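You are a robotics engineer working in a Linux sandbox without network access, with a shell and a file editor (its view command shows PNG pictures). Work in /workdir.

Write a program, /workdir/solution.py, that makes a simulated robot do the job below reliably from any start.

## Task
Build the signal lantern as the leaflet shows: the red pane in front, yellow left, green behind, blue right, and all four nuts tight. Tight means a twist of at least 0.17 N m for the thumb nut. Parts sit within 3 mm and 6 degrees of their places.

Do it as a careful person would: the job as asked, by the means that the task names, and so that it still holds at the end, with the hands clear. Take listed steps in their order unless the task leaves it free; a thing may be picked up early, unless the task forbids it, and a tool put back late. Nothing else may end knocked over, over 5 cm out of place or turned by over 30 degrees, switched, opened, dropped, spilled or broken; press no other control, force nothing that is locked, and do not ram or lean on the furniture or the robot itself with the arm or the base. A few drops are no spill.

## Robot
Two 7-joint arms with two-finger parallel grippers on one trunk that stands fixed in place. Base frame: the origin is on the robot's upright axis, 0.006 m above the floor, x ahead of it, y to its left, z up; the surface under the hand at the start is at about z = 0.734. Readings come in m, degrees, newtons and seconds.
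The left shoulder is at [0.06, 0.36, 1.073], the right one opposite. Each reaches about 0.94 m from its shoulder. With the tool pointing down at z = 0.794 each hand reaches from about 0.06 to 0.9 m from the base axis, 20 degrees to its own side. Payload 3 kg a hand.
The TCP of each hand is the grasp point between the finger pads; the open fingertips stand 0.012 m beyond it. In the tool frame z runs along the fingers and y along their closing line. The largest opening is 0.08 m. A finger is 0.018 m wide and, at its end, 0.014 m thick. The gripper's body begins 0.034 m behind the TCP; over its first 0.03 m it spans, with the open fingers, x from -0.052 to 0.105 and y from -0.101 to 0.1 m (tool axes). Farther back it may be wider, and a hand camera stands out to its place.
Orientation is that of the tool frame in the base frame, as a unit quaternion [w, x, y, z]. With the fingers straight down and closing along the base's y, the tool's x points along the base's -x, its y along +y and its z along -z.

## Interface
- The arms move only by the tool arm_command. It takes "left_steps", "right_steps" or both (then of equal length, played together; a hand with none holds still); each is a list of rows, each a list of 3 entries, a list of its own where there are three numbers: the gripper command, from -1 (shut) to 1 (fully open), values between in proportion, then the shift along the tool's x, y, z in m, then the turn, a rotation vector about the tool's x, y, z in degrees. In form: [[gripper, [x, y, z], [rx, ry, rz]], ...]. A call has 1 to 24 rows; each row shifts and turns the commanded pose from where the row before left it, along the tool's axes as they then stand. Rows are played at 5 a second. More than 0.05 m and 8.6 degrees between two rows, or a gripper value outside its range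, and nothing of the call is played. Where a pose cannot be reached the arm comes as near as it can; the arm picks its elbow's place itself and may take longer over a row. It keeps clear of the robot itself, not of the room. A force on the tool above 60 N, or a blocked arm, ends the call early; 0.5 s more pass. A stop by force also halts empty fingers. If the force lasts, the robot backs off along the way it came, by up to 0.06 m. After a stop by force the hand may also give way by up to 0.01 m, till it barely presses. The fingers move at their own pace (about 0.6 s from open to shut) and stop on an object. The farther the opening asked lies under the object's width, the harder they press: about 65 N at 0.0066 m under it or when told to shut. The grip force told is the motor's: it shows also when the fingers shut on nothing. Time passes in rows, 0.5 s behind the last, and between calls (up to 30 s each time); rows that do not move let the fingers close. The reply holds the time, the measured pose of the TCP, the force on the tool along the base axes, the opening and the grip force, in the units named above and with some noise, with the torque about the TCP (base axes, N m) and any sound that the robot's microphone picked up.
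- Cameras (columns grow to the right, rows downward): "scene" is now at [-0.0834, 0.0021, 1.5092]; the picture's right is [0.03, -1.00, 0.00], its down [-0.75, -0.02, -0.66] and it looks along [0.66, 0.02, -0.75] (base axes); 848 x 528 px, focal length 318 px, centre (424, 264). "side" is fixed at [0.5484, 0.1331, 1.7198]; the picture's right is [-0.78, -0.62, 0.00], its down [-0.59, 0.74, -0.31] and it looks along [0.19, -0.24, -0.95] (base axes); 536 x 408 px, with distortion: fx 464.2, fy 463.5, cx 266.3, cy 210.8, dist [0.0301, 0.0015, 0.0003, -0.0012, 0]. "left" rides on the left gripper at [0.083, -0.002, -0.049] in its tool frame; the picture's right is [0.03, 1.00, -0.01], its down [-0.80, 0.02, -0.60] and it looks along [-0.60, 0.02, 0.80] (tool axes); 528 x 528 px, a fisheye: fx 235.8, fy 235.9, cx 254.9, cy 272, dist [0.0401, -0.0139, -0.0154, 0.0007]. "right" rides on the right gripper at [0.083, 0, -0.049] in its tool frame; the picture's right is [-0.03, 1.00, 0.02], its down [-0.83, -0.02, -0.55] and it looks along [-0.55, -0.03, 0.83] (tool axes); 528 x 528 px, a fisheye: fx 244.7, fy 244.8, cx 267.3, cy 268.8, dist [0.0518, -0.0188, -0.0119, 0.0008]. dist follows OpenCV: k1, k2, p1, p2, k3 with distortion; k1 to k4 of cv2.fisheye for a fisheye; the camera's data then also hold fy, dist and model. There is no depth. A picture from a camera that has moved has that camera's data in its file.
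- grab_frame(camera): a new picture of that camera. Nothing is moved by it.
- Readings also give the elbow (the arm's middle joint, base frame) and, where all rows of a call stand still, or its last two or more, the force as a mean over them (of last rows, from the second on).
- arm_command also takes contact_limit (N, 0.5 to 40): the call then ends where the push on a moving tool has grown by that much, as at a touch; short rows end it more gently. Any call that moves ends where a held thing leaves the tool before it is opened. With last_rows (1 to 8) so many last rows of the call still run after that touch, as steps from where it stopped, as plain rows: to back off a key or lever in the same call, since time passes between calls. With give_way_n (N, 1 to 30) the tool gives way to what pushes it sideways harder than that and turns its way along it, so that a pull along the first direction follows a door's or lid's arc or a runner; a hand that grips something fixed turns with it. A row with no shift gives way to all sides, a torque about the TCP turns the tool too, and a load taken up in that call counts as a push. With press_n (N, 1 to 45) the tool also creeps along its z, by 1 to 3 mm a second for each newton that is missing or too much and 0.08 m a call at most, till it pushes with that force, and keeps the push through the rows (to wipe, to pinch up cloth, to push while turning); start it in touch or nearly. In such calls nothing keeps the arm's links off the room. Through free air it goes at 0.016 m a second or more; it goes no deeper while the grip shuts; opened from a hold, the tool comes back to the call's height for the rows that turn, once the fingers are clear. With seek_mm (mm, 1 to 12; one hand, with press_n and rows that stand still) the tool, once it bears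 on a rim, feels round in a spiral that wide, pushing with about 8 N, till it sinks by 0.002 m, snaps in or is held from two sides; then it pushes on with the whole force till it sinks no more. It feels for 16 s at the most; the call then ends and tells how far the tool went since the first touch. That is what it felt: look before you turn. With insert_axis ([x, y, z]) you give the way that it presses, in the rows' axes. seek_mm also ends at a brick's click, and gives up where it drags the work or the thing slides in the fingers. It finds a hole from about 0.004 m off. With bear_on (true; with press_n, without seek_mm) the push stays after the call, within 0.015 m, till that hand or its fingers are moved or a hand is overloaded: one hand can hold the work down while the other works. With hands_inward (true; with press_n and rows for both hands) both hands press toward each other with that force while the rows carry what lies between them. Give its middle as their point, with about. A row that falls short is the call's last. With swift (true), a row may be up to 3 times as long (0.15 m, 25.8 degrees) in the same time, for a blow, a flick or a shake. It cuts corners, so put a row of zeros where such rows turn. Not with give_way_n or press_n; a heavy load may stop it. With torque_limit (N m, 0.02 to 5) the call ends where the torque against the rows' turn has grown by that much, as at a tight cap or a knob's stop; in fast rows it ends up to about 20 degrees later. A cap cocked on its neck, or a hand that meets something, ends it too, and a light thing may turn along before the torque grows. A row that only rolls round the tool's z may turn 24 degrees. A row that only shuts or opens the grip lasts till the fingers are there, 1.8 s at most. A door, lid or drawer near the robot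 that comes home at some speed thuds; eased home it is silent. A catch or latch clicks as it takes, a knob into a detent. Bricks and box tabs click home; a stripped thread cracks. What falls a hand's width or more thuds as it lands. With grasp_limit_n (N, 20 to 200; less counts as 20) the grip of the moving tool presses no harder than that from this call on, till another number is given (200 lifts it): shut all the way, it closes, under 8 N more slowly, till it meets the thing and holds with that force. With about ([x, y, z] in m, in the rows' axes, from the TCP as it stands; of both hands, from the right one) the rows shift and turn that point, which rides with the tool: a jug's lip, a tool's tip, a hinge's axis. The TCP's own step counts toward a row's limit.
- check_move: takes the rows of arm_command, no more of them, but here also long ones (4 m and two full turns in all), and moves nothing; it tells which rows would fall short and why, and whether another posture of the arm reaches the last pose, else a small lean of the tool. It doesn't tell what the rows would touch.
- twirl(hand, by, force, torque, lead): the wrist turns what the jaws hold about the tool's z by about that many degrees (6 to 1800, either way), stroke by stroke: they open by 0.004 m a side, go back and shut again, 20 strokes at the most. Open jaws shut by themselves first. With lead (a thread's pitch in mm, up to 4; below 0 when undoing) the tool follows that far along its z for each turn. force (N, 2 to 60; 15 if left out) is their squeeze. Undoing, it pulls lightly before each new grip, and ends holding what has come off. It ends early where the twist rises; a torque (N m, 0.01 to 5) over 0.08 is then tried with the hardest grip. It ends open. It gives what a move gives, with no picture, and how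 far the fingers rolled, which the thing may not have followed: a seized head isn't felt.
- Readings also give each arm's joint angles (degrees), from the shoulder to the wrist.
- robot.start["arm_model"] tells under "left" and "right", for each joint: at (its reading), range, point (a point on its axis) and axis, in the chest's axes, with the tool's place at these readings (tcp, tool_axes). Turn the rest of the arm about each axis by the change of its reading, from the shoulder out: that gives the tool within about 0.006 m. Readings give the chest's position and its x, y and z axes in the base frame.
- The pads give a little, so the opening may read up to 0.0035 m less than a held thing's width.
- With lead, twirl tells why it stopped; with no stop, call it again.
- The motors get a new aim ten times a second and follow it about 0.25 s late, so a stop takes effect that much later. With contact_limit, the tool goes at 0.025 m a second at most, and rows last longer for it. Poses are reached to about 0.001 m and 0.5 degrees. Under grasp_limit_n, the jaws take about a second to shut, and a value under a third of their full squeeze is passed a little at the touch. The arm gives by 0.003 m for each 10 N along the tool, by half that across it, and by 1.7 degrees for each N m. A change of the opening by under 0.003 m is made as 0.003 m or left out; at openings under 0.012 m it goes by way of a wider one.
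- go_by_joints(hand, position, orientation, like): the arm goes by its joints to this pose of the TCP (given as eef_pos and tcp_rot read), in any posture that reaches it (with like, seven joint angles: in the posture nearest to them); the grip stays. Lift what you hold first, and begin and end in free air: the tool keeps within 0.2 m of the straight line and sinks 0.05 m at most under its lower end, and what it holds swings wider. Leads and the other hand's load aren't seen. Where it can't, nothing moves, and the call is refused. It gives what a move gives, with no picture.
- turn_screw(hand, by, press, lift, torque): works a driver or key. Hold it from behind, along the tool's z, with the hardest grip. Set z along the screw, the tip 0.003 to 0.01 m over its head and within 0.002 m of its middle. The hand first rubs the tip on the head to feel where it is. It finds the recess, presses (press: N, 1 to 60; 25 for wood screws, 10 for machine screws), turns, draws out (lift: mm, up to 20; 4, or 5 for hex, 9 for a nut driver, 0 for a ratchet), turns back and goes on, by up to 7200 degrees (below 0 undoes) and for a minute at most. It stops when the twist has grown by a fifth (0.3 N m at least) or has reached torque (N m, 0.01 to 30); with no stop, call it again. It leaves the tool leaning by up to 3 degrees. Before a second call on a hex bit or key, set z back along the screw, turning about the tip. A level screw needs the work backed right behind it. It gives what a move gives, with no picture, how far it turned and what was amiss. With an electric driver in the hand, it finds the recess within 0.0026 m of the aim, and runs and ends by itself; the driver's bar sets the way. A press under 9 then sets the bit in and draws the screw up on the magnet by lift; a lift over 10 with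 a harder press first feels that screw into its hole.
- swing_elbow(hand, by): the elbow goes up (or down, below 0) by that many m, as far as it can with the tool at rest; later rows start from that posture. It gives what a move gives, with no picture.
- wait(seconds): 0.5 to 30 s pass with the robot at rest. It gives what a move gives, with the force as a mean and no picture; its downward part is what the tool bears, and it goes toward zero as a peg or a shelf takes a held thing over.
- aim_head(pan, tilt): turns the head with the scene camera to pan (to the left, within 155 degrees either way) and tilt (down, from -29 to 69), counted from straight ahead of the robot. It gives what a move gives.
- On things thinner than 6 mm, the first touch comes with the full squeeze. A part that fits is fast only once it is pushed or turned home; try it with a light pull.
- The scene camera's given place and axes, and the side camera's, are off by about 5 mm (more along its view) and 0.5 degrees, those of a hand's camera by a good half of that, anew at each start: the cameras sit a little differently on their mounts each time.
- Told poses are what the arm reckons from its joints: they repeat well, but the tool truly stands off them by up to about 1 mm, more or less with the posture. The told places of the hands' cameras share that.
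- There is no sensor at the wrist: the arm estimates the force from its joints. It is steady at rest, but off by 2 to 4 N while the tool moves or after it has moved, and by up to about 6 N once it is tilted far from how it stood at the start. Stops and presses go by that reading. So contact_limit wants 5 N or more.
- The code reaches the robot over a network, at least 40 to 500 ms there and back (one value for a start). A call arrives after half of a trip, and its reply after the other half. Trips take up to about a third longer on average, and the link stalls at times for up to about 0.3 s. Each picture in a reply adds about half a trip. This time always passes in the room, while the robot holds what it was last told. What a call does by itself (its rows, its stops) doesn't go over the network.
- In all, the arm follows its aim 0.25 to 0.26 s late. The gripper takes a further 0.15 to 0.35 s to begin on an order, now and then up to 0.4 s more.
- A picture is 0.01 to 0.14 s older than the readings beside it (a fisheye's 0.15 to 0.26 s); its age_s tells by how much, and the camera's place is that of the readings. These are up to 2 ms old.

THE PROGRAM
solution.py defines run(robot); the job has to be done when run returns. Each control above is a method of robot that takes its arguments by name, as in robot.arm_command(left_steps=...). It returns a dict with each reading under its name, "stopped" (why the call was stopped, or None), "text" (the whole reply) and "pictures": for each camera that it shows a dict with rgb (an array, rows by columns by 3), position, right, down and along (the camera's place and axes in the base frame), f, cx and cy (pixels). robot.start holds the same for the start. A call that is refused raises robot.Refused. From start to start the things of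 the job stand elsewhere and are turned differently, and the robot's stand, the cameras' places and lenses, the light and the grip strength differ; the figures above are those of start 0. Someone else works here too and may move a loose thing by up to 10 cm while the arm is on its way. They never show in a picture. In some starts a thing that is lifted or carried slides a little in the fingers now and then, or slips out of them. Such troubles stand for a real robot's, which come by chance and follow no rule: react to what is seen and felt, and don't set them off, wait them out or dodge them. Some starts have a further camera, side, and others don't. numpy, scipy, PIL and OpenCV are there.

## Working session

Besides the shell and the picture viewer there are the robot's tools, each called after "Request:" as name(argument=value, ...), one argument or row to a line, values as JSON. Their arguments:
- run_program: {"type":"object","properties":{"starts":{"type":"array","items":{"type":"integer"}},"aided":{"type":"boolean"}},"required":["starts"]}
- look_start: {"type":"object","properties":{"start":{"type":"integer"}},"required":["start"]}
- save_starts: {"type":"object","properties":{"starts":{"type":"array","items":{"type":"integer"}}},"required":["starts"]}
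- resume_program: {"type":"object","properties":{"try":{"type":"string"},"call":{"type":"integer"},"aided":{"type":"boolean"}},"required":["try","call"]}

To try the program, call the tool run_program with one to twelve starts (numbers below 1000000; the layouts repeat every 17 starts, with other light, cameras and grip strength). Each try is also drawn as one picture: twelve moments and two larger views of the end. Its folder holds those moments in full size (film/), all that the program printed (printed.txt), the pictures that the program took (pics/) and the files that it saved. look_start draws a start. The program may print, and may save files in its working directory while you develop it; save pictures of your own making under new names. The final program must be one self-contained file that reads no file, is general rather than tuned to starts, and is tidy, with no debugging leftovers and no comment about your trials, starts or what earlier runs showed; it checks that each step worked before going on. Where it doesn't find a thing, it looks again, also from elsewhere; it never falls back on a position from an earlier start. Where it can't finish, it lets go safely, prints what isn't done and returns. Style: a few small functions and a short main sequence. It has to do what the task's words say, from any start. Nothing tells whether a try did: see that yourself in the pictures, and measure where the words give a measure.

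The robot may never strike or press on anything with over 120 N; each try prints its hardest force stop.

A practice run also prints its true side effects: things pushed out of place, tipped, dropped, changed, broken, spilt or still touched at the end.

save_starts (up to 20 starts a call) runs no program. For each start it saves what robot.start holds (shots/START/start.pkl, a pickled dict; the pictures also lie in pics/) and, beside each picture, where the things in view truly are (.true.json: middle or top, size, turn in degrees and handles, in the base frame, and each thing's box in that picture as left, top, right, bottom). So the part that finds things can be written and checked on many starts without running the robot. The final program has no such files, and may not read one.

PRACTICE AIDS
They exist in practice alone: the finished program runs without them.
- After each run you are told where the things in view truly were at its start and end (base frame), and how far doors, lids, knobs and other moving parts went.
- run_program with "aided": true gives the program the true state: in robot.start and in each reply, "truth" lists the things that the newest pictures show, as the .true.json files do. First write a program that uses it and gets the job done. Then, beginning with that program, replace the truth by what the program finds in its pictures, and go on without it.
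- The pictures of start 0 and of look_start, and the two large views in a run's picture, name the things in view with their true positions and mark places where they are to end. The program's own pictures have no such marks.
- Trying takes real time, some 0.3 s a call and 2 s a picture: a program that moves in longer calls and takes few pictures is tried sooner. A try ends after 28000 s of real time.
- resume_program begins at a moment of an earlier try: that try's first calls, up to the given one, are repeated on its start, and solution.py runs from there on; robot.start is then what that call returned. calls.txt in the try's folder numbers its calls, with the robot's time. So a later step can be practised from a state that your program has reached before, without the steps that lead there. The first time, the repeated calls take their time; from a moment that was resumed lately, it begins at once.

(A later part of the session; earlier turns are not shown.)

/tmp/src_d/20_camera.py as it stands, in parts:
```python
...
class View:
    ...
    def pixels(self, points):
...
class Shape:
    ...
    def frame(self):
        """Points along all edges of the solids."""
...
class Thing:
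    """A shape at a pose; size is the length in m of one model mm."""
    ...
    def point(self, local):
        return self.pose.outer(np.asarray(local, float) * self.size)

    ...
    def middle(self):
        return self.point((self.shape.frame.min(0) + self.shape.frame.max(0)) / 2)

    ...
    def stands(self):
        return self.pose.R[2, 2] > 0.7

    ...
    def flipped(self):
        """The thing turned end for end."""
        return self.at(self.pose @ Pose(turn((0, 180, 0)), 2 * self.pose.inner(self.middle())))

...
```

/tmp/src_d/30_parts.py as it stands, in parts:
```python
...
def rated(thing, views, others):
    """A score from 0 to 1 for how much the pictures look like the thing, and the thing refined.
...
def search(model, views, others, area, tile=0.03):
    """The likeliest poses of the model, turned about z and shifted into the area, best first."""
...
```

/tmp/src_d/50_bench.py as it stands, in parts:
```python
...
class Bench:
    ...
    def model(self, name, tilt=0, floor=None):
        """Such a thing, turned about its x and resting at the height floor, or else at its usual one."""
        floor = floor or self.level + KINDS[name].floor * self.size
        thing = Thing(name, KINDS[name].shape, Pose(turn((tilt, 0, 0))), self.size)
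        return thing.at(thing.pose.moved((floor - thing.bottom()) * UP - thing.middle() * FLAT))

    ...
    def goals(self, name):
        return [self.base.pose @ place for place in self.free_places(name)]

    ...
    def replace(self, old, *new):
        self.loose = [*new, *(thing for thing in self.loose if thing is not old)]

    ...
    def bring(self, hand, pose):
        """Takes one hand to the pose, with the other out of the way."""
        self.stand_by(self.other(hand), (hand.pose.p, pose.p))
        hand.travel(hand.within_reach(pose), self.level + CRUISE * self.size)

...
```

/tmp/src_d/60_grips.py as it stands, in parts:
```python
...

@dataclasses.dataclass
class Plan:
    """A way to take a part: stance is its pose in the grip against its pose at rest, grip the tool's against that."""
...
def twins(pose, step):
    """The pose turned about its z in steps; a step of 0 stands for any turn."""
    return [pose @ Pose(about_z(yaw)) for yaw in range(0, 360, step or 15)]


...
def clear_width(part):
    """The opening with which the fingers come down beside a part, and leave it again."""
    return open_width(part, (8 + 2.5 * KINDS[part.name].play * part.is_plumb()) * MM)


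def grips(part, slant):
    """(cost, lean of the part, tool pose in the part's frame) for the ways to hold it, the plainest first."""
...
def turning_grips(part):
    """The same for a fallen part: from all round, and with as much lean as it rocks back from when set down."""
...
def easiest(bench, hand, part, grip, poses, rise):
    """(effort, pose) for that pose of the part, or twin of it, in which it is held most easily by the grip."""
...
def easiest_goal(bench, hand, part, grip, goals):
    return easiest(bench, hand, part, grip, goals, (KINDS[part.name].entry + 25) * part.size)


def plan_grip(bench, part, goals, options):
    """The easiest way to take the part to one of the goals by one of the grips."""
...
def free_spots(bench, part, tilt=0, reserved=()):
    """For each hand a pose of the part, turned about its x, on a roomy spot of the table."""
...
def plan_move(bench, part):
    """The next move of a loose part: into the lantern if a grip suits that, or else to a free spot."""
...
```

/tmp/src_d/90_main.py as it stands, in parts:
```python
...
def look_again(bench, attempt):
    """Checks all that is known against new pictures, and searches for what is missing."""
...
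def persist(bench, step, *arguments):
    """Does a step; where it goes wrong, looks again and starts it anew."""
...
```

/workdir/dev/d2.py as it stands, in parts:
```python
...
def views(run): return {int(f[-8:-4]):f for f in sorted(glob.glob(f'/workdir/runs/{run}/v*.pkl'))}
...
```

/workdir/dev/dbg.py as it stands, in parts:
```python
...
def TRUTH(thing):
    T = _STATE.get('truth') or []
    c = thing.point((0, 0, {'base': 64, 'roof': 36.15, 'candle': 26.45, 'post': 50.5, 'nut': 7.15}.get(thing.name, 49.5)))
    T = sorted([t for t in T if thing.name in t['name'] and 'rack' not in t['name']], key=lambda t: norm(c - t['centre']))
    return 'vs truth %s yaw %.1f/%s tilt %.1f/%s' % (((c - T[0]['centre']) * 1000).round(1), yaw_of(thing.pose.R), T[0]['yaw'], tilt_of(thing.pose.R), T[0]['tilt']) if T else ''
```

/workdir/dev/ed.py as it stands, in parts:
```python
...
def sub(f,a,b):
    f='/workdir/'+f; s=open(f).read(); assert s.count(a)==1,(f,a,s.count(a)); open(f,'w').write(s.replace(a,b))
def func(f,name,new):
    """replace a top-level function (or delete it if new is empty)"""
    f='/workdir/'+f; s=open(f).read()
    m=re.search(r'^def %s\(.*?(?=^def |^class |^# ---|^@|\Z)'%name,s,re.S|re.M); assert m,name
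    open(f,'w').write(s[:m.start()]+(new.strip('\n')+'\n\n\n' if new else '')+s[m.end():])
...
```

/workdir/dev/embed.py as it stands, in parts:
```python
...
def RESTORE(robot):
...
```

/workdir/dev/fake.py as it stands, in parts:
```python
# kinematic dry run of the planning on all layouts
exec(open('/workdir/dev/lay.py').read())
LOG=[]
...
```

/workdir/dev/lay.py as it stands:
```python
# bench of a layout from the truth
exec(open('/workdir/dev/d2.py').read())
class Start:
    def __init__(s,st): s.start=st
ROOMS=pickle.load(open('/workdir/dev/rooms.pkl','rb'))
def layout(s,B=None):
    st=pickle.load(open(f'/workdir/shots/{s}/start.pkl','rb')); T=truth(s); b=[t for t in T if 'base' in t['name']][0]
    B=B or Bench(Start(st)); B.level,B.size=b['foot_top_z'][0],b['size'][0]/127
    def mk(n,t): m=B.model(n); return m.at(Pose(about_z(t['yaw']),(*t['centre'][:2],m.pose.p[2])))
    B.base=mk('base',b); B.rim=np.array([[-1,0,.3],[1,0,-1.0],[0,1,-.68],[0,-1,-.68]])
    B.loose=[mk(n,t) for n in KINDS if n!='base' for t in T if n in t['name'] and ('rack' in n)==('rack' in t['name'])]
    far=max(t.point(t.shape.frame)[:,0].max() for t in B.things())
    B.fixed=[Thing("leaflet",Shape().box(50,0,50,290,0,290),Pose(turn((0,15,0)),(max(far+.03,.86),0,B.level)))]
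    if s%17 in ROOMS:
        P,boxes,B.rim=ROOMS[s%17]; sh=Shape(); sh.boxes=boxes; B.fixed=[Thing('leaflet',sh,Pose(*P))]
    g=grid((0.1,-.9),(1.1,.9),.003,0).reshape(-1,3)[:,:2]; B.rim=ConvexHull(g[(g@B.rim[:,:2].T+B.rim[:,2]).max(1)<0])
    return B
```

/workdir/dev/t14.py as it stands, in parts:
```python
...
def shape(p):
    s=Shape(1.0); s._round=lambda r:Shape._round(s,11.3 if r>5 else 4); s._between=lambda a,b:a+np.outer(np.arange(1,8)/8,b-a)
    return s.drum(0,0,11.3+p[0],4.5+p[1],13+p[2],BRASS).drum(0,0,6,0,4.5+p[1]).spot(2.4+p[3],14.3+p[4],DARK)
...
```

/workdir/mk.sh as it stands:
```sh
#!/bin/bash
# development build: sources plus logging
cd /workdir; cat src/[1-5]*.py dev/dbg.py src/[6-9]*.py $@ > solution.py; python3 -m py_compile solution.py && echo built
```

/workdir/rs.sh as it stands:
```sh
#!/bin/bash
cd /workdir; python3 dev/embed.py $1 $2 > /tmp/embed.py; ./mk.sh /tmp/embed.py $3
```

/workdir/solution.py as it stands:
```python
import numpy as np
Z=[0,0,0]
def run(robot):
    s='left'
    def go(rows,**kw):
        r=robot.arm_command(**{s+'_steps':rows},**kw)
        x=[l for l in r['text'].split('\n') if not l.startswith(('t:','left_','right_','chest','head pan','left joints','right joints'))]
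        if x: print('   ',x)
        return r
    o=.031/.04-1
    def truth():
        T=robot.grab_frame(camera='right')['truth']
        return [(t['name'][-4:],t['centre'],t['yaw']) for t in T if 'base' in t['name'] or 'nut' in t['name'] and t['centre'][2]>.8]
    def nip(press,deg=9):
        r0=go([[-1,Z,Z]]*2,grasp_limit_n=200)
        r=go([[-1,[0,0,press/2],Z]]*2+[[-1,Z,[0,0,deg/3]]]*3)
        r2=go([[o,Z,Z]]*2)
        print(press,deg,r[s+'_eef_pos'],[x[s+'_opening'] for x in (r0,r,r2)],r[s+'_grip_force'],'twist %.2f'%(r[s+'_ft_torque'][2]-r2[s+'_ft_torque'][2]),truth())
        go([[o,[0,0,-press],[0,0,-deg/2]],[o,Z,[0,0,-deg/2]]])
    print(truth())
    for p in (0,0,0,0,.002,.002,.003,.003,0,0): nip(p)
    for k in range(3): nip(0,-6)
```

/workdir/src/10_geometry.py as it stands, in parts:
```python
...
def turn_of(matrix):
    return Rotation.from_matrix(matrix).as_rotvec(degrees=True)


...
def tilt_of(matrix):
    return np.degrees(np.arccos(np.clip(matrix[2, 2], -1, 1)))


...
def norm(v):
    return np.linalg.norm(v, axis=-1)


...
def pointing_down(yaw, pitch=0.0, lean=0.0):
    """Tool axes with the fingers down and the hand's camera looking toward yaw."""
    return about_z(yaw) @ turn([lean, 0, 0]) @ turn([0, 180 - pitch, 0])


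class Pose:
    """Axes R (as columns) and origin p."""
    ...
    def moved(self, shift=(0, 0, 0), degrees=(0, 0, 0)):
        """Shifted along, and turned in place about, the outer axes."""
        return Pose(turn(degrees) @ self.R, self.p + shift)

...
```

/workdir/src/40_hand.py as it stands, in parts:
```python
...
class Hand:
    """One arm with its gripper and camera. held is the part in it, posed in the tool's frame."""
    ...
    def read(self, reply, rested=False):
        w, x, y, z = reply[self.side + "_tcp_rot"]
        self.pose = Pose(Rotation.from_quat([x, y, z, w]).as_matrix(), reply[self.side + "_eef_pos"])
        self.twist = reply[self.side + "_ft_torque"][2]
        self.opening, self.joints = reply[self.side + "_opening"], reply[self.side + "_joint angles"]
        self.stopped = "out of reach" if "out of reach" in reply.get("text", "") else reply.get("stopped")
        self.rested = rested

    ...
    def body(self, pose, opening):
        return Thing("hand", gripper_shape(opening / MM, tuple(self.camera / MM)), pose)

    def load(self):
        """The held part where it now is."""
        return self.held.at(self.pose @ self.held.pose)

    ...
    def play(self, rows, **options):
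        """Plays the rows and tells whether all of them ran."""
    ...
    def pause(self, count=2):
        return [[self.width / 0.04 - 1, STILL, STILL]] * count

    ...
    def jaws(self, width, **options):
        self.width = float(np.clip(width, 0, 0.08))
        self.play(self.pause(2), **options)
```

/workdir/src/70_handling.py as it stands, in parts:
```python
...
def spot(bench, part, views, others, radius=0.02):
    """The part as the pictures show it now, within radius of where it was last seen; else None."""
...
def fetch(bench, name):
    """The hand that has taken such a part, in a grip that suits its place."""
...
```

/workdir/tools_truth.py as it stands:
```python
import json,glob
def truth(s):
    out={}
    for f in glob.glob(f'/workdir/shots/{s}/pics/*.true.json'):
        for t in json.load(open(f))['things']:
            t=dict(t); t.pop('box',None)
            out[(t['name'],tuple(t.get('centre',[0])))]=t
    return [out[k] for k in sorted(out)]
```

Request:
resume_program(
  try="035_start528",
  call=542,
  aided=true,
)

```text
start 528: the program ran to its end; ended at 1065 s after 66 calls; force stops 0; side effects: the hand isn't clear of lantern post2; picture: runs/037_start528/film.png
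truly, at the start (base frame, m): lantern base middle [0.65, -0.043, 0.807], turned -120.0 degrees; lantern candle middle [0.777, 0.102, 0.77], turned -138.0 degrees; corner post middle [0.693, 0.243, 0.799], turned 85.0 degrees; corner post middle [0.689, 0.192, 0.799], turned 85.0 degrees; corner post middle [0.685, 0.14, 0.799], turned -100.0 degrees; corner post middle [0.681, 0.089, 0.799], turned 175.0 degrees; blue pane middle [0.741, -0.27, 0.798], turned 84.0 degrees; red pane middle [0.797, -0.276, 0.798], turned -96.0 degrees; green pane middle [0.785, -0.384, 0.798], turned -96.0 degrees; yellow pane middle [0.729, -0.378, 0.798], turned 84.0 degrees; lantern roof middle [0.598, -0.279, 0.78], turned 64.0 degrees; thumb nut middle [0.528, 0.101, 0.752], turned -64.0 degrees; thumb nut middle [0.52, 0.189, 0.752], turned -130.0 degrees; thumb nut middle [0.504, 0.048, 0.752], turned -70.0 degrees; thumb nut middle [0.606, 0.281, 0.752], turned -63.0 degrees; post rack middle [0.687, 0.166, 0.756], turned -95.0 degrees
truly, at the end (base frame, m): lantern base middle [0.563, -0.056, 0.807], turned -179.0 degrees; corner post middle [0.611, -0.102, 0.809], turned 1.0 degrees; corner post middle [0.516, -0.01, 0.809], turned 1.0 degrees; corner post middle [0.609, -0.008, 0.809], turned -179.0 degrees; corner post middle [0.517, -0.103, 0.809], turned 91.0 degrees; blue pane middle [0.516, -0.057, 0.808], turned 91.0 degrees; red pane middle [0.562, -0.008, 0.808], turned -179.0 degrees; green pane middle [0.565, -0.103, 0.808], turned -179.0 degrees; lantern roof middle [0.564, -0.056, 0.893], turned 1.0 degrees; thumb nut middle [0.609, -0.008, 0.868], turned 0.0 degrees; thumb nut middle [0.52, 0.189, 0.752], turned -130.0 degrees; thumb nut middle [0.504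, 0.048, 0.752], turned -70.0 degrees; thumb nut middle [0.606, 0.281, 0.752], turned -63.0 degrees; post rack middle [0.687, 0.167, 0.756], turned -95.0 degrees; pane rack middle [0.763, -0.327, 0.757], turned -96.0 degrees
[('base', [0.581, -0.053, 0.807], -145.0), (' nut', [0.592, 0.012, 0.868], 32.0)]
0 9 [0.5914, 0.0136, 0.8756] [0.0211, 0.0211, 0.031] 47.9 twist 0.23 [('base', [0.571, -0.05, 0.807], -153.0), (' nut', [0.592, 0.012, 0.868], 23.0)]
0 9 [0.5916, 0.0136, 0.8755] [0.0208, 0.0208, 0.0307] 47.8 twist 0.31 [('base', [0.563, -0.047, 0.807], -161.0), (' nut', [0.592, 0.012, 0.868], 15.0)]
0 9 [0.5916, 0.0136, 0.8761] [0.0211, 0.0211, 0.0314] 47.9 twist 0.19 [('base', [0.555, -0.043, 0.807], -169.0), (' nut', [0.592, 0.012, 0.868], 6.0)]
0 9 [0.592, 0.0136, 0.8755] [0.0215, 0.0215, 0.0314] 47.9 twist 0.04 [('base', [0.552, -0.042, 0.807], -175.0), (' nut', [0.594, 0.009, 0.868], -1.0)]
0.002 9 [0.5924, 0.0145, 0.8756] [0.0185, 0.0175, 0.0307] 48.1 twist 0.23 [('base', [0.558, -0.049, 0.807], -174.0), (' nut', [0.6, 0.002, 0.868], 0.0)]
0.002 9 [0.5919, 0.0137, 0.8738] [0.0, 0.0, 0.031] 37.0 twist 0.02 [('base', [0.563, -0.055, 0.807], -179.0), (' nut', [0.609, -0.007, 0.868], 0.0)]
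0.003 9 [0.5919, 0.0133, 0.8732] [0.0, 0.0, 0.031] 36.7 twist 0.09 [('base', [0.562, -0.055, 0.807], -179.0), (' nut', [0.609, -0.007, 0.868], 0.0)]
0.003 9 [0.5917, 0.0135, 0.8731] [0.0, 0.0, 0.031] 37.3 twist -0.01 [('base', [0.562, -0.055, 0.807], -179.0), (' nut', [0.608, -0.008, 0.868], 0.0)]
0 9 [0.5915, 0.0133, 0.8761] [0.0, 0.0, 0.031] 37.6 twist -0.01 [('base', [0.562, -0.055, 0.807], -179.0), (' nut', [0.608, -0.008, 0.868], 0.0)]
0 9 [0.5917, 0.0135, 0.8761] [0.0, 0.0, 0.031] 37.0 twist -0.02 [('base', [0.562, -0.055, 0.807], -179.0), (' nut', [0.608, -0.008, 0.868], 0.0)]
0 -6 [0.5912, 0.0142, 0.8755] [0.0, 0.0, 0.031] 37.2 twist 0.00 [('base', [0.562, -0.055, 0.807], -179.0), (' nut', [0.609, -0.008, 0.868], 0.0)]
0 -6 [0.5912, 0.0144, 0.8754] [0.0, 0.0, 0.031] 37.6 twist -0.12 [('base', [0.563, -0.056, 0.807], -179.0), (' nut', [0.609, -0.008, 0.868], 0.0)]
0 -6 [0.5913, 0.0141, 0.8754] [0.0, 0.0, 0.031] 36.4 twist -0.03 [('base', [0.563, -0.056, 0.807], -179.0), (' nut', [0.609, -0.008, 0.868], 0.0)]
```

```bash
cd /workdir && sed -i 's/for p in (0,0,0,0,.002,.002,.003,.003,0,0): nip(p)/for p in (.003,.003,.003,.003): nip(p,6)/; /nip(0,-6)/d' solution.py && sed -i "s/r\[s+'_grip_force'\],'twist/r[s+'_ft_force'][2],r2[s+'_ft_force'][2],r2[s+'_eef_pos'][2],'twist/" solution.py && tail -6 solution.py | cut -c1-120
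```

```text
        r=go([[-1,[0,0,press/2],Z]]*2+[[-1,Z,[0,0,deg/3]]]*3)
        r2=go([[o,Z,Z]]*2)
        print(press,deg,r[s+'_eef_pos'],[x[s+'_opening'] for x in (r0,r,r2)],r[s+'_ft_force'][2],r2[s+'_ft_force'][2],r2
        go([[o,[0,0,-press],[0,0,-deg/2]],[o,Z,[0,0,-deg/2]]])
    print(truth())
    for p in (.003,.003,.003,.003): nip(p,6)
```

Request:
resume_program(
  try="035_start528",
  call=542,
  aided=true,
)

```text
start 528: the program ran to its end; ended at 1014 s after 21 calls; force stops 0; side effects: lantern roof is still touched; picture: runs/038_start528/film.png
truly, at the start (base frame, m): lantern base middle [0.65, -0.043, 0.807], turned -120.0 degrees; lantern candle middle [0.777, 0.102, 0.77], turned -138.0 degrees; corner post middle [0.693, 0.243, 0.799], turned 85.0 degrees; corner post middle [0.689, 0.192, 0.799], turned 85.0 degrees; corner post middle [0.685, 0.14, 0.799], turned -100.0 degrees; corner post middle [0.681, 0.089, 0.799], turned 175.0 degrees; blue pane middle [0.741, -0.27, 0.798], turned 84.0 degrees; red pane middle [0.797, -0.276, 0.798], turned -96.0 degrees; green pane middle [0.785, -0.384, 0.798], turned -96.0 degrees; yellow pane middle [0.729, -0.378, 0.798], turned 84.0 degrees; lantern roof middle [0.598, -0.279, 0.78], turned 64.0 degrees; thumb nut middle [0.528, 0.101, 0.752], turned -64.0 degrees; thumb nut middle [0.52, 0.189, 0.752], turned -130.0 degrees; thumb nut middle [0.504, 0.048, 0.752], turned -70.0 degrees; thumb nut middle [0.606, 0.281, 0.752], turned -63.0 degrees; post rack middle [0.687, 0.166, 0.756], turned -95.0 degrees
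truly, at the end (base frame, m): lantern base middle [0.562, -0.048, 0.807], turned -163.0 degrees; corner post middle [0.622, -0.079, 0.809], turned 17.0 degrees; corner post middle [0.504, -0.017, 0.809], turned 17.0 degrees; corner post middle [0.594, 0.011, 0.809], turned -163.0 degrees; corner post middle [0.532, -0.107, 0.809], turned 107.0 degrees; blue pane middle [0.518, -0.063, 0.808], turned 107.0 degrees; red pane middle [0.549, -0.003, 0.808], turned -162.0 degrees; green pane middle [0.578, -0.093, 0.808], turned -163.0 degrees; lantern roof middle [0.564, -0.048, 0.893], turned 18.0 degrees; thumb nut middle [0.593, 0.011, 0.868], turned 12.0 degrees; thumb nut middle [0.52, 0.189, 0.752], turned -130.0 degrees; thumb nut middle [0.504, 0.048, 0.752], turned -70.0 degrees; thumb nut middle [0.606, 0.281, 0.752], turned -63.0 degrees; post rack middle [0.687, 0.167, 0.756], turned -95.0 degrees; pane rack middle [0.763, -0.327, 0.757], turned -96.0 degrees
[('base', [0.581, -0.053, 0.807], -145.0), (' nut', [0.592, 0.012, 0.868], 32.0)]
0.003 6 [0.592, 0.0131, 0.8756] [0.0211, 0.0211, 0.031] 2.5 -1.0 0.8755 twist 0.31 [('base', [0.576, -0.052, 0.807], -149.0), (' nut', [0.592, 0.012, 0.868], 27.0)]
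0.003 6 [0.5918, 0.0134, 0.8754] [0.0208, 0.0208, 0.0307] 3.8 -0.6 0.8754 twist 0.29 [('base', [0.571, -0.051, 0.807], -154.0), (' nut', [0.592, 0.012, 0.868], 21.0)]
0.003 6 [0.592, 0.0132, 0.8753] [0.0208, 0.0208, 0.0307] 5.7 0.5 0.8753 twist 0.11 [('base', [0.566, -0.049, 0.807], -158.0), (' nut', [0.593, 0.012, 0.868], 16.0)]
0.003 6 [0.5921, 0.0131, 0.8758] [0.0211, 0.0211, 0.031] 3.8 -0.5 0.8758 twist 0.32 [('base', [0.562, -0.048, 0.807], -163.0), (' nut', [0.593, 0.011, 0.868], 12.0)]
```

```bash
cd /workdir && cat dev/x2.py | head -30; grep -nE '\] take nut' runs/032_start350/log.txt | cut -c1-80; python3 - <<'EOF'
import cv2,glob,numpy as np,re,json
fs=sorted(glob.glob('/workdir/runs/035_start517/pics/*.json'),key=lambda f:int(re.search(r'/(\d+)_\w+\.json',f).group(1)))
out=[]
for f in fs:
    j=json.load(open(f)); n=int(re.search(r'/(\d+)_\w+\.json',f).group(1))
    p=j.get('position') or j.get('pos')
    if n>900 and p[2]<0.92 and np.hypot(p[0]-.485,p[1]-.026)>.1:
        im=cv2.imread(f[:-4]+'png'); c=cv2.resize(im[225:345,200:320],(160,160),interpolation=cv2.INTER_CUBIC); cv2.putText(c,'%d%s'%(n,'r' if 'right' in f else 'l'),(2,12),0,.45,(255,255,255)); out.append(c)
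print(len(out)); out=out[:48]; out+=[out[0]*0]*(-len(out)%8)
cv2.imwrite('/workdir/pics/a.png',np.vstack([np.hstack(out[i:i+8]) for i in range(0,len(out),8)]))
EOF
```

```text
def drop(bench, hand, k):
    goal = choose_goal(bench, hand, bench.goals(hand.held.name)) @ hand.held.pose.inverse()
    bench.stand_by(bench.other(hand), (hand.pose.p, goal.p))
    z = bench.level + CRUISE * bench.size
    a, b = (hand.within_reach(p.raised(z - p.p[2])) for p in (hand.aim, goal))
    rows = hand.rows_to(a, 0.13) + hand.rows_to(b, 0.13); n = 1 + int(k * (len(rows) - 2))
    rows = rows[:n + 3]
    for row in rows[n:]:
        row[0] = max(open_width(hand.held, 2.5 * MM), 0.0125) / 0.04 - 1
    hand.play(rows); hand.aim = hand.pose; hand.jaws(0.08); hand.play(hand.pause(10))
    name, hand.held = hand.held.name, None
    return name

def run(robot):
    bench = Bench(robot); bench.survey(0); persist(bench, make_room, bench)
    rng = np.random.default_rng(int(bench.level * 1e7))
    def truths():
        T = {}
        for hand in bench.hands:
            for x, y in ((0.61, 0.12), (0.56, 0.31)):
                bench.look_at(hand, np.array([x, hand.sign * y, bench.level]), 0, -12, 0, 0.3)
                T.update({(t['name'], *t['centre']): t for t in _STATE['truth']})
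        return T.values()
    for names in (list(PANES), ['nut', 'nut', 'nut', 'candle', 'roof']):
        ks = []
        for name in names:
            try:
                ks.append(round(rng.random(), 2)); drop(bench, fetch(bench, name), ks[-1])
            except Trouble as t:
                print('x', t); withdraw(bench)
322:[430] take nut left -2 0.0 0.2783 lean 0.0 0.0
398:[524] take nut left 5 0.0 0.2339 lean 0.0 0.0
517:[674] take nut left 5 0.0 0.1666 lean 0.0 0.0
606:[794] take nut left -57 0.0 0.1856 lean 0.0 0.0
52
```

View /workdir/pics/a.png

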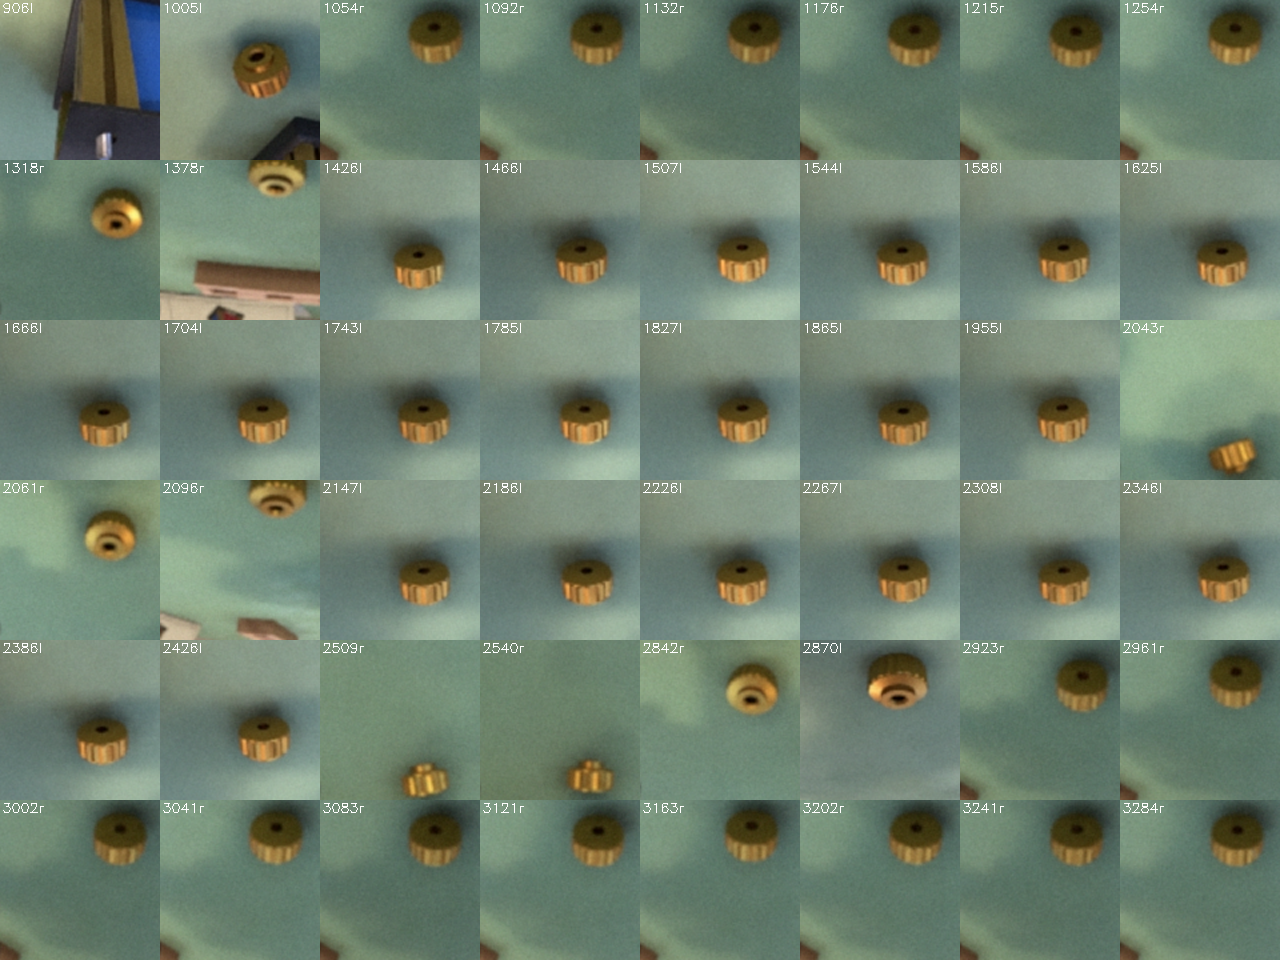

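```bash
cd /workdir && ./mk.sh && cat > dev/n1.py <<'EOF'
exec(open('/workdir/dev/lay.py').read())
def DBG(*a,**k): pass
Hand.gets_to=lambda s,p:True
for L in (7,9):
  B=layout(L); B.loose=[t for t in B.loose if 'rack' in t.name]; print('size',B.size)
  for name in ('nut','candle'):
    for tilt in (90,180):
        part=B.model(name,tilt,B.level); part=part.at(free_spots(B,part,tilt)[0]); B.loose.append(part); seq=[]
        for k in range(4):
            p=plan_move(B,part)
            if p.hand is None: seq.append('none'); break
            g=easiest_goal(B,p.hand,part,p.grip,p.goals)[1]
            seq.append('%.1f %s take%.0f put%.0f lean%.0f -> %.0f'%(p.effort,p.hand.side[0],180-tilt_of((part.pose@p.stance@p.grip).R),180-tilt_of((g@p.grip).R),tilt_of(p.stance.R),tilt_of(g.R)))
            new=part.at(g); B.replace(part,new); part=new
            if part.stands(): break
        B.replace(part); print(name,tilt,seq)
EOF
python3 dev/n1.py
```

```text
built
size 0.001015748031496063
nut 90 ['3.3 r take10 put10 lean0 -> 90', '3.3 r take10 put10 lean0 -> 90', '3.3 r take10 put10 lean0 -> 90', '3.3 r take10 put10 lean0 -> 90']
nut 180 ['6.6 l take26 put46 lean18 -> 90', '3.3 r take10 put10 lean0 -> 90', '3.3 r take10 put10 lean0 -> 90', '3.3 r take10 put10 lean0 -> 90']
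candle 90 ['3.7 l take24 put48 lean18 -> 0']
candle 180 ['5.4 l take36 put54 lean0 -> 90', '3.7 l take24 put48 lean18 -> 0']
size 0.0010629921259842521
nut 90 ['3.4 r take10 put10 lean0 -> 90', '3.4 r take10 put10 lean0 -> 90', '3.4 r take10 put10 lean0 -> 90', '3.4 r take10 put10 lean0 -> 90']
nut 180 ['6.5 l take26 put46 lean18 -> 90', '3.4 r take10 put10 lean0 -> 90', '3.4 r take10 put10 lean0 -> 90', '3.4 r take10 put10 lean0 -> 90']
candle 90 ['2.6 l take52 put40 lean0 -> 0']
candle 180 ['5.3 l take36 put54 lean0 -> 90', '2.6 l take52 put40 lean0 -> 0']
```

```bash
cd /workdir && cat > dev/n2.py <<'EOF'
exec(open('/workdir/dev/lay.py').read())
def DBG(*a,**k): pass
Hand.gets_to=lambda s,p:True
B=layout(7); B.loose=[t for t in B.loose if 'rack' in t.name]
part=B.model('nut',90,B.level); part=part.at(free_spots(B,part,90)[0]); B.loose.append(part); goals=free_spots(B,part)
print(part.pose.p,[g.p for g in goals],[g.p for g in free_spots(B,part,90)],B.level)
h=B.hands[0]
for cost,lean,grip in turning_grips(part):
    a=easiest(B,h,part,lean@grip,[part.pose],.03)[0]; b=easiest_goal(B,h,part,grip,goals)[0]
    if 180-tilt_of(grip.R)<60 and 180-tilt_of(grip.R)>20 and min(a,b)<99: print('%.0f/%.0f: %.1f %.1f'%(turn_of(lean.R)[1],np.degrees(np.arcsin(grip.R[0,2])),a,b),end=' | ')
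print(plan_grip(B,part,goals,turning_grips(part)).effort)
EOF
python3 dev/n2.py
```

```text
[0.58 0.24 0.74] [array([0.58, 0.24, 0.73]), array([ 0.54, -0.2 ,  0.73])] [array([0.58, 0.24, 0.74]), array([ 0.54, -0.2 ,  0.74])] 0.731
0/-32: inf 0.2 | 0/-24: inf 0.1 | 0/24: inf 0.1 | 18/-56: 0.8 inf | 18/-48: 1.2 inf | 18/-32: inf 0.2 | 18/-24: inf 0.1 | 18/24: inf 0.1 | -18/-32: inf 0.2 | -18/-24: inf 0.1 | -18/24: inf 0.1 | -18/48: 0.9 inf | -18/56: 0.4 inf | inf
```

```bash
cd /workdir && cat >> dev/n2.py <<'EOF'
print(h.camera)
for cost,lean,grip in turning_grips(part):
    l,p=round(turn_of(lean.R)[1]),round(np.degrees(np.arcsin(grip.R[0,2])))
    if 20<180-tilt_of(grip.R)<50 and l*p<0:
        out=[]
        for pose in (max(twins(part.pose,0),key=lambda t:-(t@lean@grip).R[2,2])@lean@grip,goals[0]@grip):
            b=h.body(pose,clear_width(part)); P=b.point(b.shape.frame); k=P[:,2].argmin(); out+=[round(180-tilt_of(pose.R)),round((P[k,2]-B.level)*1000,1),b.shape.frame[k].round()]
        print(l,p,*out)
EOF
python3 dev/n2.py | tail -9
```

```text
[ 0.08  0.01 -0.05]
18 -48 24 4.8 [ 10. -32.  12.] 48 -0.4 [-10. -32.  12.]
18 -40 32 -7.3 [111.  -9. -38.] 40 0.2 [-10. -32.  12.]
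18 -32 40 -23.7 [111.  -9. -38.] 32 1.1 [-10. -32.  12.]
18 -24 48 -39.4 [111.  -9. -38.] 24 2.0 [-10. -32.  12.]
-18 24 48 2.3 [-10. -21.  12.] 24 2.0 [ 10. -32.  12.]
-18 32 40 3.0 [-10. -32.  12.] 32 -10.1 [111.  -9. -38.]
-18 40 32 3.8 [-10. -32.  12.] 40 -26.4 [111.  -9. -38.]
-18 48 24 4.8 [-10. -32.  12.] 48 -42.2 [111.  -9. -38.]
```

```bash
cd /workdir && cat > /tmp/e6.py <<'EOF'
exec(open('/workdir/dev/ed.py').read())
func('src/60_grips.py','plan_move','''
def plan_righting(bench, part):
    return plan_grip(bench, part, free_spots(bench, part), turning_grips(part))


def righting_spots(bench, part):
    """Poses of the part on its side, on the free spots, from which it can be stood up with ease."""
    def effort(pose):
        future, laid = copy.copy(bench), part.at(pose)
        future.replace(part, laid)
        return plan_righting(future, laid).effort

    poses = [spot.moved(degrees=yaw * UP) for spot in free_spots(bench, part, 90) for yaw in range(0, 360, 60)]
    return [pose for pose in poses if effort(pose) < EASY - 1]


def plan_move(bench, part):
    """The next move of a loose part: into the lantern if a grip suits that, or else to a free spot."""
    if part.stands() or part.name in PANES:
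        plan = plan_grip(bench, part, bench.goals(part.name), grips(part, KINDS[part.name].slant))
    else:
        plan = plan_righting(bench, part)
    if plan.effort < EASY or part.name in PANES:
        return plan
    goals = free_spots(bench, part) if part.stands() else righting_spots(bench, part)
    if not goals or plan.hand and any(norm((goal.p - part.pose.p) * FLAT) < 0.03 for goal in goals):
        return plan
    detour = plan_grip(bench, part, goals, grips(part, 48) if part.stands() else turning_grips(part))
    return min(plan, dataclasses.replace(detour, effort=detour.effort + 3))
''')
sub('src/60_grips.py','''@dataclasses.dataclass
class Plan:''','''EASY = 7  # the effort up to which a move is made without looking for a detour


@dataclasses.dataclass
class Plan:''')
EOF
python3 /tmp/e6.py && ./mk.sh && sed -i "s/for name in ('nut','candle')/for name in ('nut','candle','post')/; s/for L in (7,9)/for L in map(int,sys.argv[1:])/; s/print('size',B.size)/B.fitted=[B.model(n).at(p) for n in ('post','roof') for p in B.free_places(n)]/" dev/n1.py && sed -i "s/for tilt in (90,180):/for tilt in (90,180)[:1+(name!='post')]:/" dev/n1.py && (time python3 dev/n1.py 7 5 > /tmp/n1 & python3 dev/n1.py 9 12 > /tmp/n2; wait; cat /tmp/n1 /tmp/n2) 2>&1 | grep -v '^$' | cut -c1-150
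```

```text
built
real	2m38.560s
user	2m37.655s
sys	0m0.216s
nut 90 ['3.3 r take10 put10 lean0 -> 90', '3.3 l take48 put24 lean18 -> 0']
nut 180 ['6.0 l take26 put46 lean18 -> 90', '3.3 r take48 put24 lean18 -> 0']
candle 90 ['3.7 l take24 put48 lean18 -> 0']
candle 180 ['4.8 l take36 put54 lean0 -> 90', '2.7 l take32 put40 lean18 -> 0']
post 90 ['2.1 l take42 put48 lean180 -> 0']
nut 90 ['3.3 l take48 put24 lean18 -> 0']
nut 180 ['6.0 l take26 put46 lean18 -> 90', '3.3 r take48 put24 lean18 -> 0']
candle 90 ['1.8 l take50 put40 lean0 -> 0']
candle 180 ['4.7 l take36 put54 lean0 -> 90', '2.6 l take32 put40 lean18 -> 0']
post 90 ['1.7 l take42 put48 lean0 -> 0']
nut 90 ['3.3 r take10 put10 lean0 -> 90', '3.3 l take48 put24 lean18 -> 0']
nut 180 ['5.9 l take26 put46 lean18 -> 90', '3.3 r take48 put24 lean18 -> 0']
candle 90 ['3.7 l take24 put48 lean18 -> 0']
candle 180 ['4.8 l take36 put54 lean0 -> 90', '2.8 l take32 put40 lean18 -> 0']
post 90 ['2.1 l take42 put48 lean180 -> 0']
nut 90 ['3.3 l take48 put24 lean18 -> 0']
nut 180 ['6.0 l take26 put46 lean18 -> 90', '3.3 r take48 put24 lean18 -> 0']
candle 90 ['3.0 l take40 put32 lean18 -> 0']
candle 180 ['4.7 l take36 put54 lean0 -> 90', '2.6 l take32 put40 lean18 -> 0']
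post 90 ['1.7 l take42 put48 lean0 -> 0']
```

```bash
cd /workdir && cat > dev/x6.py <<'EOF'
def run(robot):
    bench = RESTORE(robot)
    for k, (x, y, pitch) in enumerate([(0.45, 0.3, 55), (0.58, 0.36, -50), (0.42, 0.12, 45), (0.62, 0.24, -35)]):
        hand = fetch(bench, 'nut')
        bench.bring(hand, Pose(pointing_down(-hand.sign * 90, pitch), (x, y, bench.level + 0.22)))
        hand.held = None; hand.jaws(0.08); hand.play(hand.pause(10))
    look_again(bench, 0)
    for t in bench.loose:
        if t.name == 'nut': print('found', t.middle(), TRUTH(t))
    for k in range(4):
        try:
            persist(bench, fit_part, bench, 'nut'); print('FITTED', _STATE['calls'])
        except Trouble as t:
            print('FAILED', t); break
EOF
./rs.sh 032_start350 430 dev/x6.py
```

```text
built
```

Request:
resume_program(
  try="032_start350",
  call=430,
  aided=true,
)

```text
start 350: the program ran to its end; ended at 3672 s after 4877 calls; force stops 0; side effects: none; picture: runs/039_start350/film.png
truly, at the start (base frame, m): lantern base middle [0.576, 0.016, 0.811], turned 121.0 degrees; lantern candle middle [0.468, 0.151, 0.773], turned -34.0 degrees; corner post middle [0.7, 0.226, 0.803], turned -65.0 degrees; corner post middle [0.717, 0.175, 0.803], turned 113.0 degrees; corner post middle [0.733, 0.125, 0.803], turned 108.0 degrees; corner post middle [0.75, 0.074, 0.803], turned 108.0 degrees; blue pane middle [0.791, -0.194, 0.802], turned -88.0 degrees; red pane middle [0.849, -0.192, 0.802], turned 92.0 degrees; green pane middle [0.845, -0.08, 0.802], turned -88.0 degrees; yellow pane middle [0.787, -0.082, 0.802], turned 92.0 degrees; lantern roof middle [0.535, -0.292, 0.783], turned -29.0 degrees; thumb nut middle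 [0.641, 0.167, 0.754], turned -100.0 degrees; thumb nut middle [0.689, 0.303, 0.754], turned -82.0 degrees; thumb nut middle [0.621, 0.313, 0.754], turned -52.0 degrees; thumb nut middle [0.564, 0.244, 0.754], turned -64.0 degrees; post rack middle [0.725, 0.15, 0.758], turned -72.0 degrees
truly, at the end (base frame, m): lantern base middle [0.577, 0.016, 0.811], turned 121.0 degrees; lantern candle middle [0.577, 0.016, 0.789], turned -17.0 degrees; corner post middle [0.51, 0.032, 0.813], turned -59.0 degrees; corner post middle [0.643, 0.0, 0.813], turned 120.0 degrees; corner post middle [0.561, -0.05, 0.813], turned 121.0 degrees; corner post middle [0.592, 0.083, 0.813], turned 121.0 degrees; blue pane middle [0.552, 0.057, 0.812], turned -148.0 degrees; red pane middle [0.618, 0.042, 0.812], turned 122.0 degrees; green pane middle [0.536, -0.008, 0.812], turned -59.0 degrees; yellow pane middle [0.603, -0.025, 0.812], turned 31.0 degrees; lantern roof middle [0.578, 0.016, 0.9], turned -59.0 degrees; thumb nut middle [0.643, 0.0, 0.878], turned 10.0 degrees; thumb nut middle [0.593, 0.082, 0.878], turned -160.0 degrees; thumb nut middle [0.51, 0.032, 0.878], turned -16.0 degrees; thumb nut middle [0.56, -0.051, 0.878], turned -122.0 degrees; post rack middle [0.725, 0.15, 0.758], turned -72.0 degrees
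found [0.601 0.544 0.755] vs truth [-1.2 -1.   1. ] yaw 0.0/-3.0 tilt 0.0/0
found [ 0.384 -0.138  0.755] vs truth [ 2.  -0.3  1. ] yaw -0.0/167.0 tilt 0.0/0
found [0.614 0.219 0.759] vs truth [-0.5 -2.3  1.1] yaw -160.7/0.0 tilt 90.0/90
found [0.371 0.187 0.759] vs truth [ 5.2 -1.   1.1] yaw -159.8/-167.0 tilt 90.0/90
FITTED 585
FITTED 3258
FITTED 3739
FITTED 4877
```

```bash
cd /workdir; grep -E 'TROUBLE|\] (take|set down|spot nut|route) ' runs/039_start350/log.txt | awk -F'[][]' '$2>585' | sed -E 's/\[ *-?[0-9.]+ +-?[0-9.]+ +-?[0-9.]+ *\] vs truth/vs/; s/ +/ /g' | cut -c1-105 | head -48; grep -c check_move runs/039_start350/calls.txt
```

```text
[1025] take nut left -4 0.0 0.225 lean 0.0 0.0
[1030] spot nut [0.817] vs [-0.7 0.7 1. ] yaw 0.0/-3.0 tilt 0.0/0
[1690] take nut left -11 22.0 0.1778 lean 0.0 0.0083
[1702] spot nut [0.685 0.805] vs [-0.4 -2.1 1.1] yaw 179.6/0.0 tilt 90.0/90
[2360] take nut left 4 2.0 0.4391 lean 0.0 0.009
[2372] spot nut [0.835] vs [0.8 1. 1.1] yaw -162.4/-167.0 tilt 90.0/90
[2391] set down nut [-0.074 -1.226 0.305] 2.0
[2766] take nut left -31 2.0 0.2248 lean 0.0 -0.009
[2780] spot nut [0.862] vs [-0.1 0.9 1.1] yaw -0.9/0.0 tilt 90.0/90
[2791] set down nut [ 0.626 -1.074 -0.295] 2.0
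[3003] take nut right 73 48.0 0.3234 lean 18.0 -0.0037
[3017] spot nut [0.773 0.773] vs [1. 1.8 1.1] yaw -91.8/-138.0 tilt 90.0/90
[3031] set down nut [0.63 1.67 1.581] 24.0
[3216] take nut left 5 0.0 0.0463 lean 0.0 0.0
[3222] spot nut [0.852] vs [0.3 1.3 1. ] yaw 60.0/-140.0 tilt 0.0/0
[3477] take nut left -72 48.0 0.3389 lean 18.0 -0.0037
[3489] spot nut [0.803] vs [0.2 0.7 1.1] yaw 155.1/-44.0 tilt 90.0/90
[3503] set down nut [ 1.73 -0.67 0.481] 24.0
[3698] take nut left 2 0.0 0.313 lean 0.0 0.0
[3702] spot nut [0.966] vs [-0.2 0.9 1. ] yaw -60.0/-8.0 tilt 0.0/0
[3952] take nut left -4 26.0 0.266 lean 18.0 0.0063
[3956] spot nut [0.769 0.934] vs [-1.2 1.1 1. ] yaw 30.0/-3.0 tilt 0.0/0
[3956] take nut left -4 0.0 0.2244 lean 0.0 0.0
[3960] spot nut [0.789 0.815] vs [-0.9 0.9 1. ] yaw 30.0/-3.0 tilt 0.0/0
[4173] take nut left -4 26.0 0.2661 lean 18.0 0.0063
[4177] spot nut [0.716 0.926] vs [-1.4 0.7 1. ] yaw -30.0/-3.0 tilt 0.0/0
[4177] take nut left -4 0.0 0.2246 lean 0.0 0.0
[4181] spot nut [0.81] vs [-0.7 0.8 1. ] yaw -30.0/-3.0 tilt 0.0/0
[4394] take nut left -4 26.0 0.2661 lean 18.0 0.0063
[4398] spot nut [0.739 0.916] vs [-1.2 0.9 1. ] yaw 60.0/-3.0 tilt 0.0/0
[4398] take nut left -4 0.0 0.2244 lean 0.0 0.0
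[4402] spot nut [0.794 0.86 ] vs [-1.3 0.7 1. ] yaw 60.0/-3.0 tilt 0.0/0
[4615] take nut left -4 26.0 0.2662 lean 18.0 0.0063
[4619] spot nut [0.659 0.932] vs [-1.1 0.8 1. ] yaw 30.0/-3.0 tilt 0.0/0
[4619] take nut left -4 0.0 0.2243 lean 0.0 0.0
[4623] spot nut [0.806] vs [-0.9 0.8 1. ] yaw 30.0/-3.0 tilt 0.0/0
[4836] take nut left -4 26.0 0.2662 lean 18.0 0.0063
[4840] spot nut [0.722 0.953] vs [-1.2 0.5 1. ] yaw -0.0/-3.0 tilt 0.0/0
[4840] take nut left -4 0.0 0.2246 lean 0.0 0.0
[4844] spot nut [0.839] vs [-0.8 0.7 1. ] yaw -0.0/-3.0 tilt 0.0/0
4434
```

```bash
cd /workdir && ./mk.sh && sed -n 1,30p dev/d2.py | cut -c1-200 | grep -A7 -E '^def (load|views)' | head -24
```

```text
built
def load(f):
    r=pickle.load(open(f,'rb')); p=dict(r['pic']); p['rgb']=cv2.imdecode(r['png'],1)
    v=View(p); v.tool=Pose(*r['tool']); v.screens=[Thing('hand',gripper_shape(r['opening']/MM),v.tool)]
    v=v.corrected(Pose(*r['error'])); v.balance(r.get('level',.74)); v.rec=r
    s=r.get('size',MM); mk=lambda n,p:Thing(n.strip(),KINDS[n.strip()].shape,Pose(*p),s)
    v.base=mk('base',r['base']) if r.get('base') else None
    v.loose=[mk(*x) for x in r.get('loose',[])]; v.racks=[mk(*x) for x in r.get('racks',[])]
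    v.fitted=[(lambda t:t.at(v.base.pose@t.pose))(mk(*x)) for x in r.get('fitted',[])] if v.base else []
--
def views(run): return {int(f[-8:-4]):f for f in sorted(glob.glob(f'/workdir/runs/{run}/v*.pkl'))}
def rot_of(q): return Rotation.from_quat([q[1], q[2], q[3], q[0]]).as_matrix()
def mkview(p,w=80):
    v=View(p); v.tool=Pose(rot_of(p['q']),p['p']); v.screens=[Thing('hand',gripper_shape(w),v.tool)]; return v
```

```bash
cd /workdir && cat > dev/n3.py <<'EOF'
exec(open('/workdir/dev/d2.py').read())
def DBG(*a,**k): pass
res={}; ims=[]
for run in ['039_start350']+[f.split('/')[-1] for f in glob.glob('/workdir/runs/025_*')]:
    for n,f in views(run).items():
        r=pickle.load(open(f,'rb'))
        T=[t for t in (r['truth'] or []) if 'nut' in t['name'] and t['tilt'] in (0,180) and t['centre'][2]<r['level']+.02]
        T=[t for t in T if norm(np.array(t['centre'])-r['tool'][1])<(.08 if t['tilt']==0 else .4)]
        if not T: continue
        v=load(f); t=T[0]
        p=Thing('nut',KINDS['nut'].shape,Pose(None,(*t['centre'][:2],r['level'])),r['size'])
        if t['tilt']: p=p.flipped()
        a,p2=rated(p,[v],()); b,p3=rated(p2.flipped(),[v],())
        res.setdefault((run[:3],t['tilt']),[]).append('%.2f'%(a-b))
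        if run[:3]=='039' and n in (3956,3960,4181,3702) or t['tilt'] and len(ims)<8:
            u=v.pixels(p2.middle()).astype(int); ims.append(cv2.resize(v.rgb[u[1]-30:u[1]+30,u[0]-30:u[0]+30,::-1],(160,160),interpolation=cv2.INTER_CUBIC))
for k,x in res.items(): print(k,*x)
cv2.imwrite('/workdir/pics/a.png',np.hstack(ims))
EOF
python3 dev/n3.py
```

```text
('039', 0) 0.13 0.12 0.06 0.11 0.11 -0.05 -0.02 0.16 0.26 -0.03 0.28 -0.03 0.31 -0.06 0.28 -0.05 0.32 -0.02
('025', 0) 0.18 0.18 0.25 0.09 0.09 0.08 0.25 0.24 0.12 0.21 0.06 0.13 0.20 0.17 0.16 0.09 0.07 0.26 0.25 0.18 0.09 0.06[ WARN:0@3.235] global loadsave.cpp:1063 imwrite_ Unsupported depth image for selected encoder is fallbacked to CV_8U.
```

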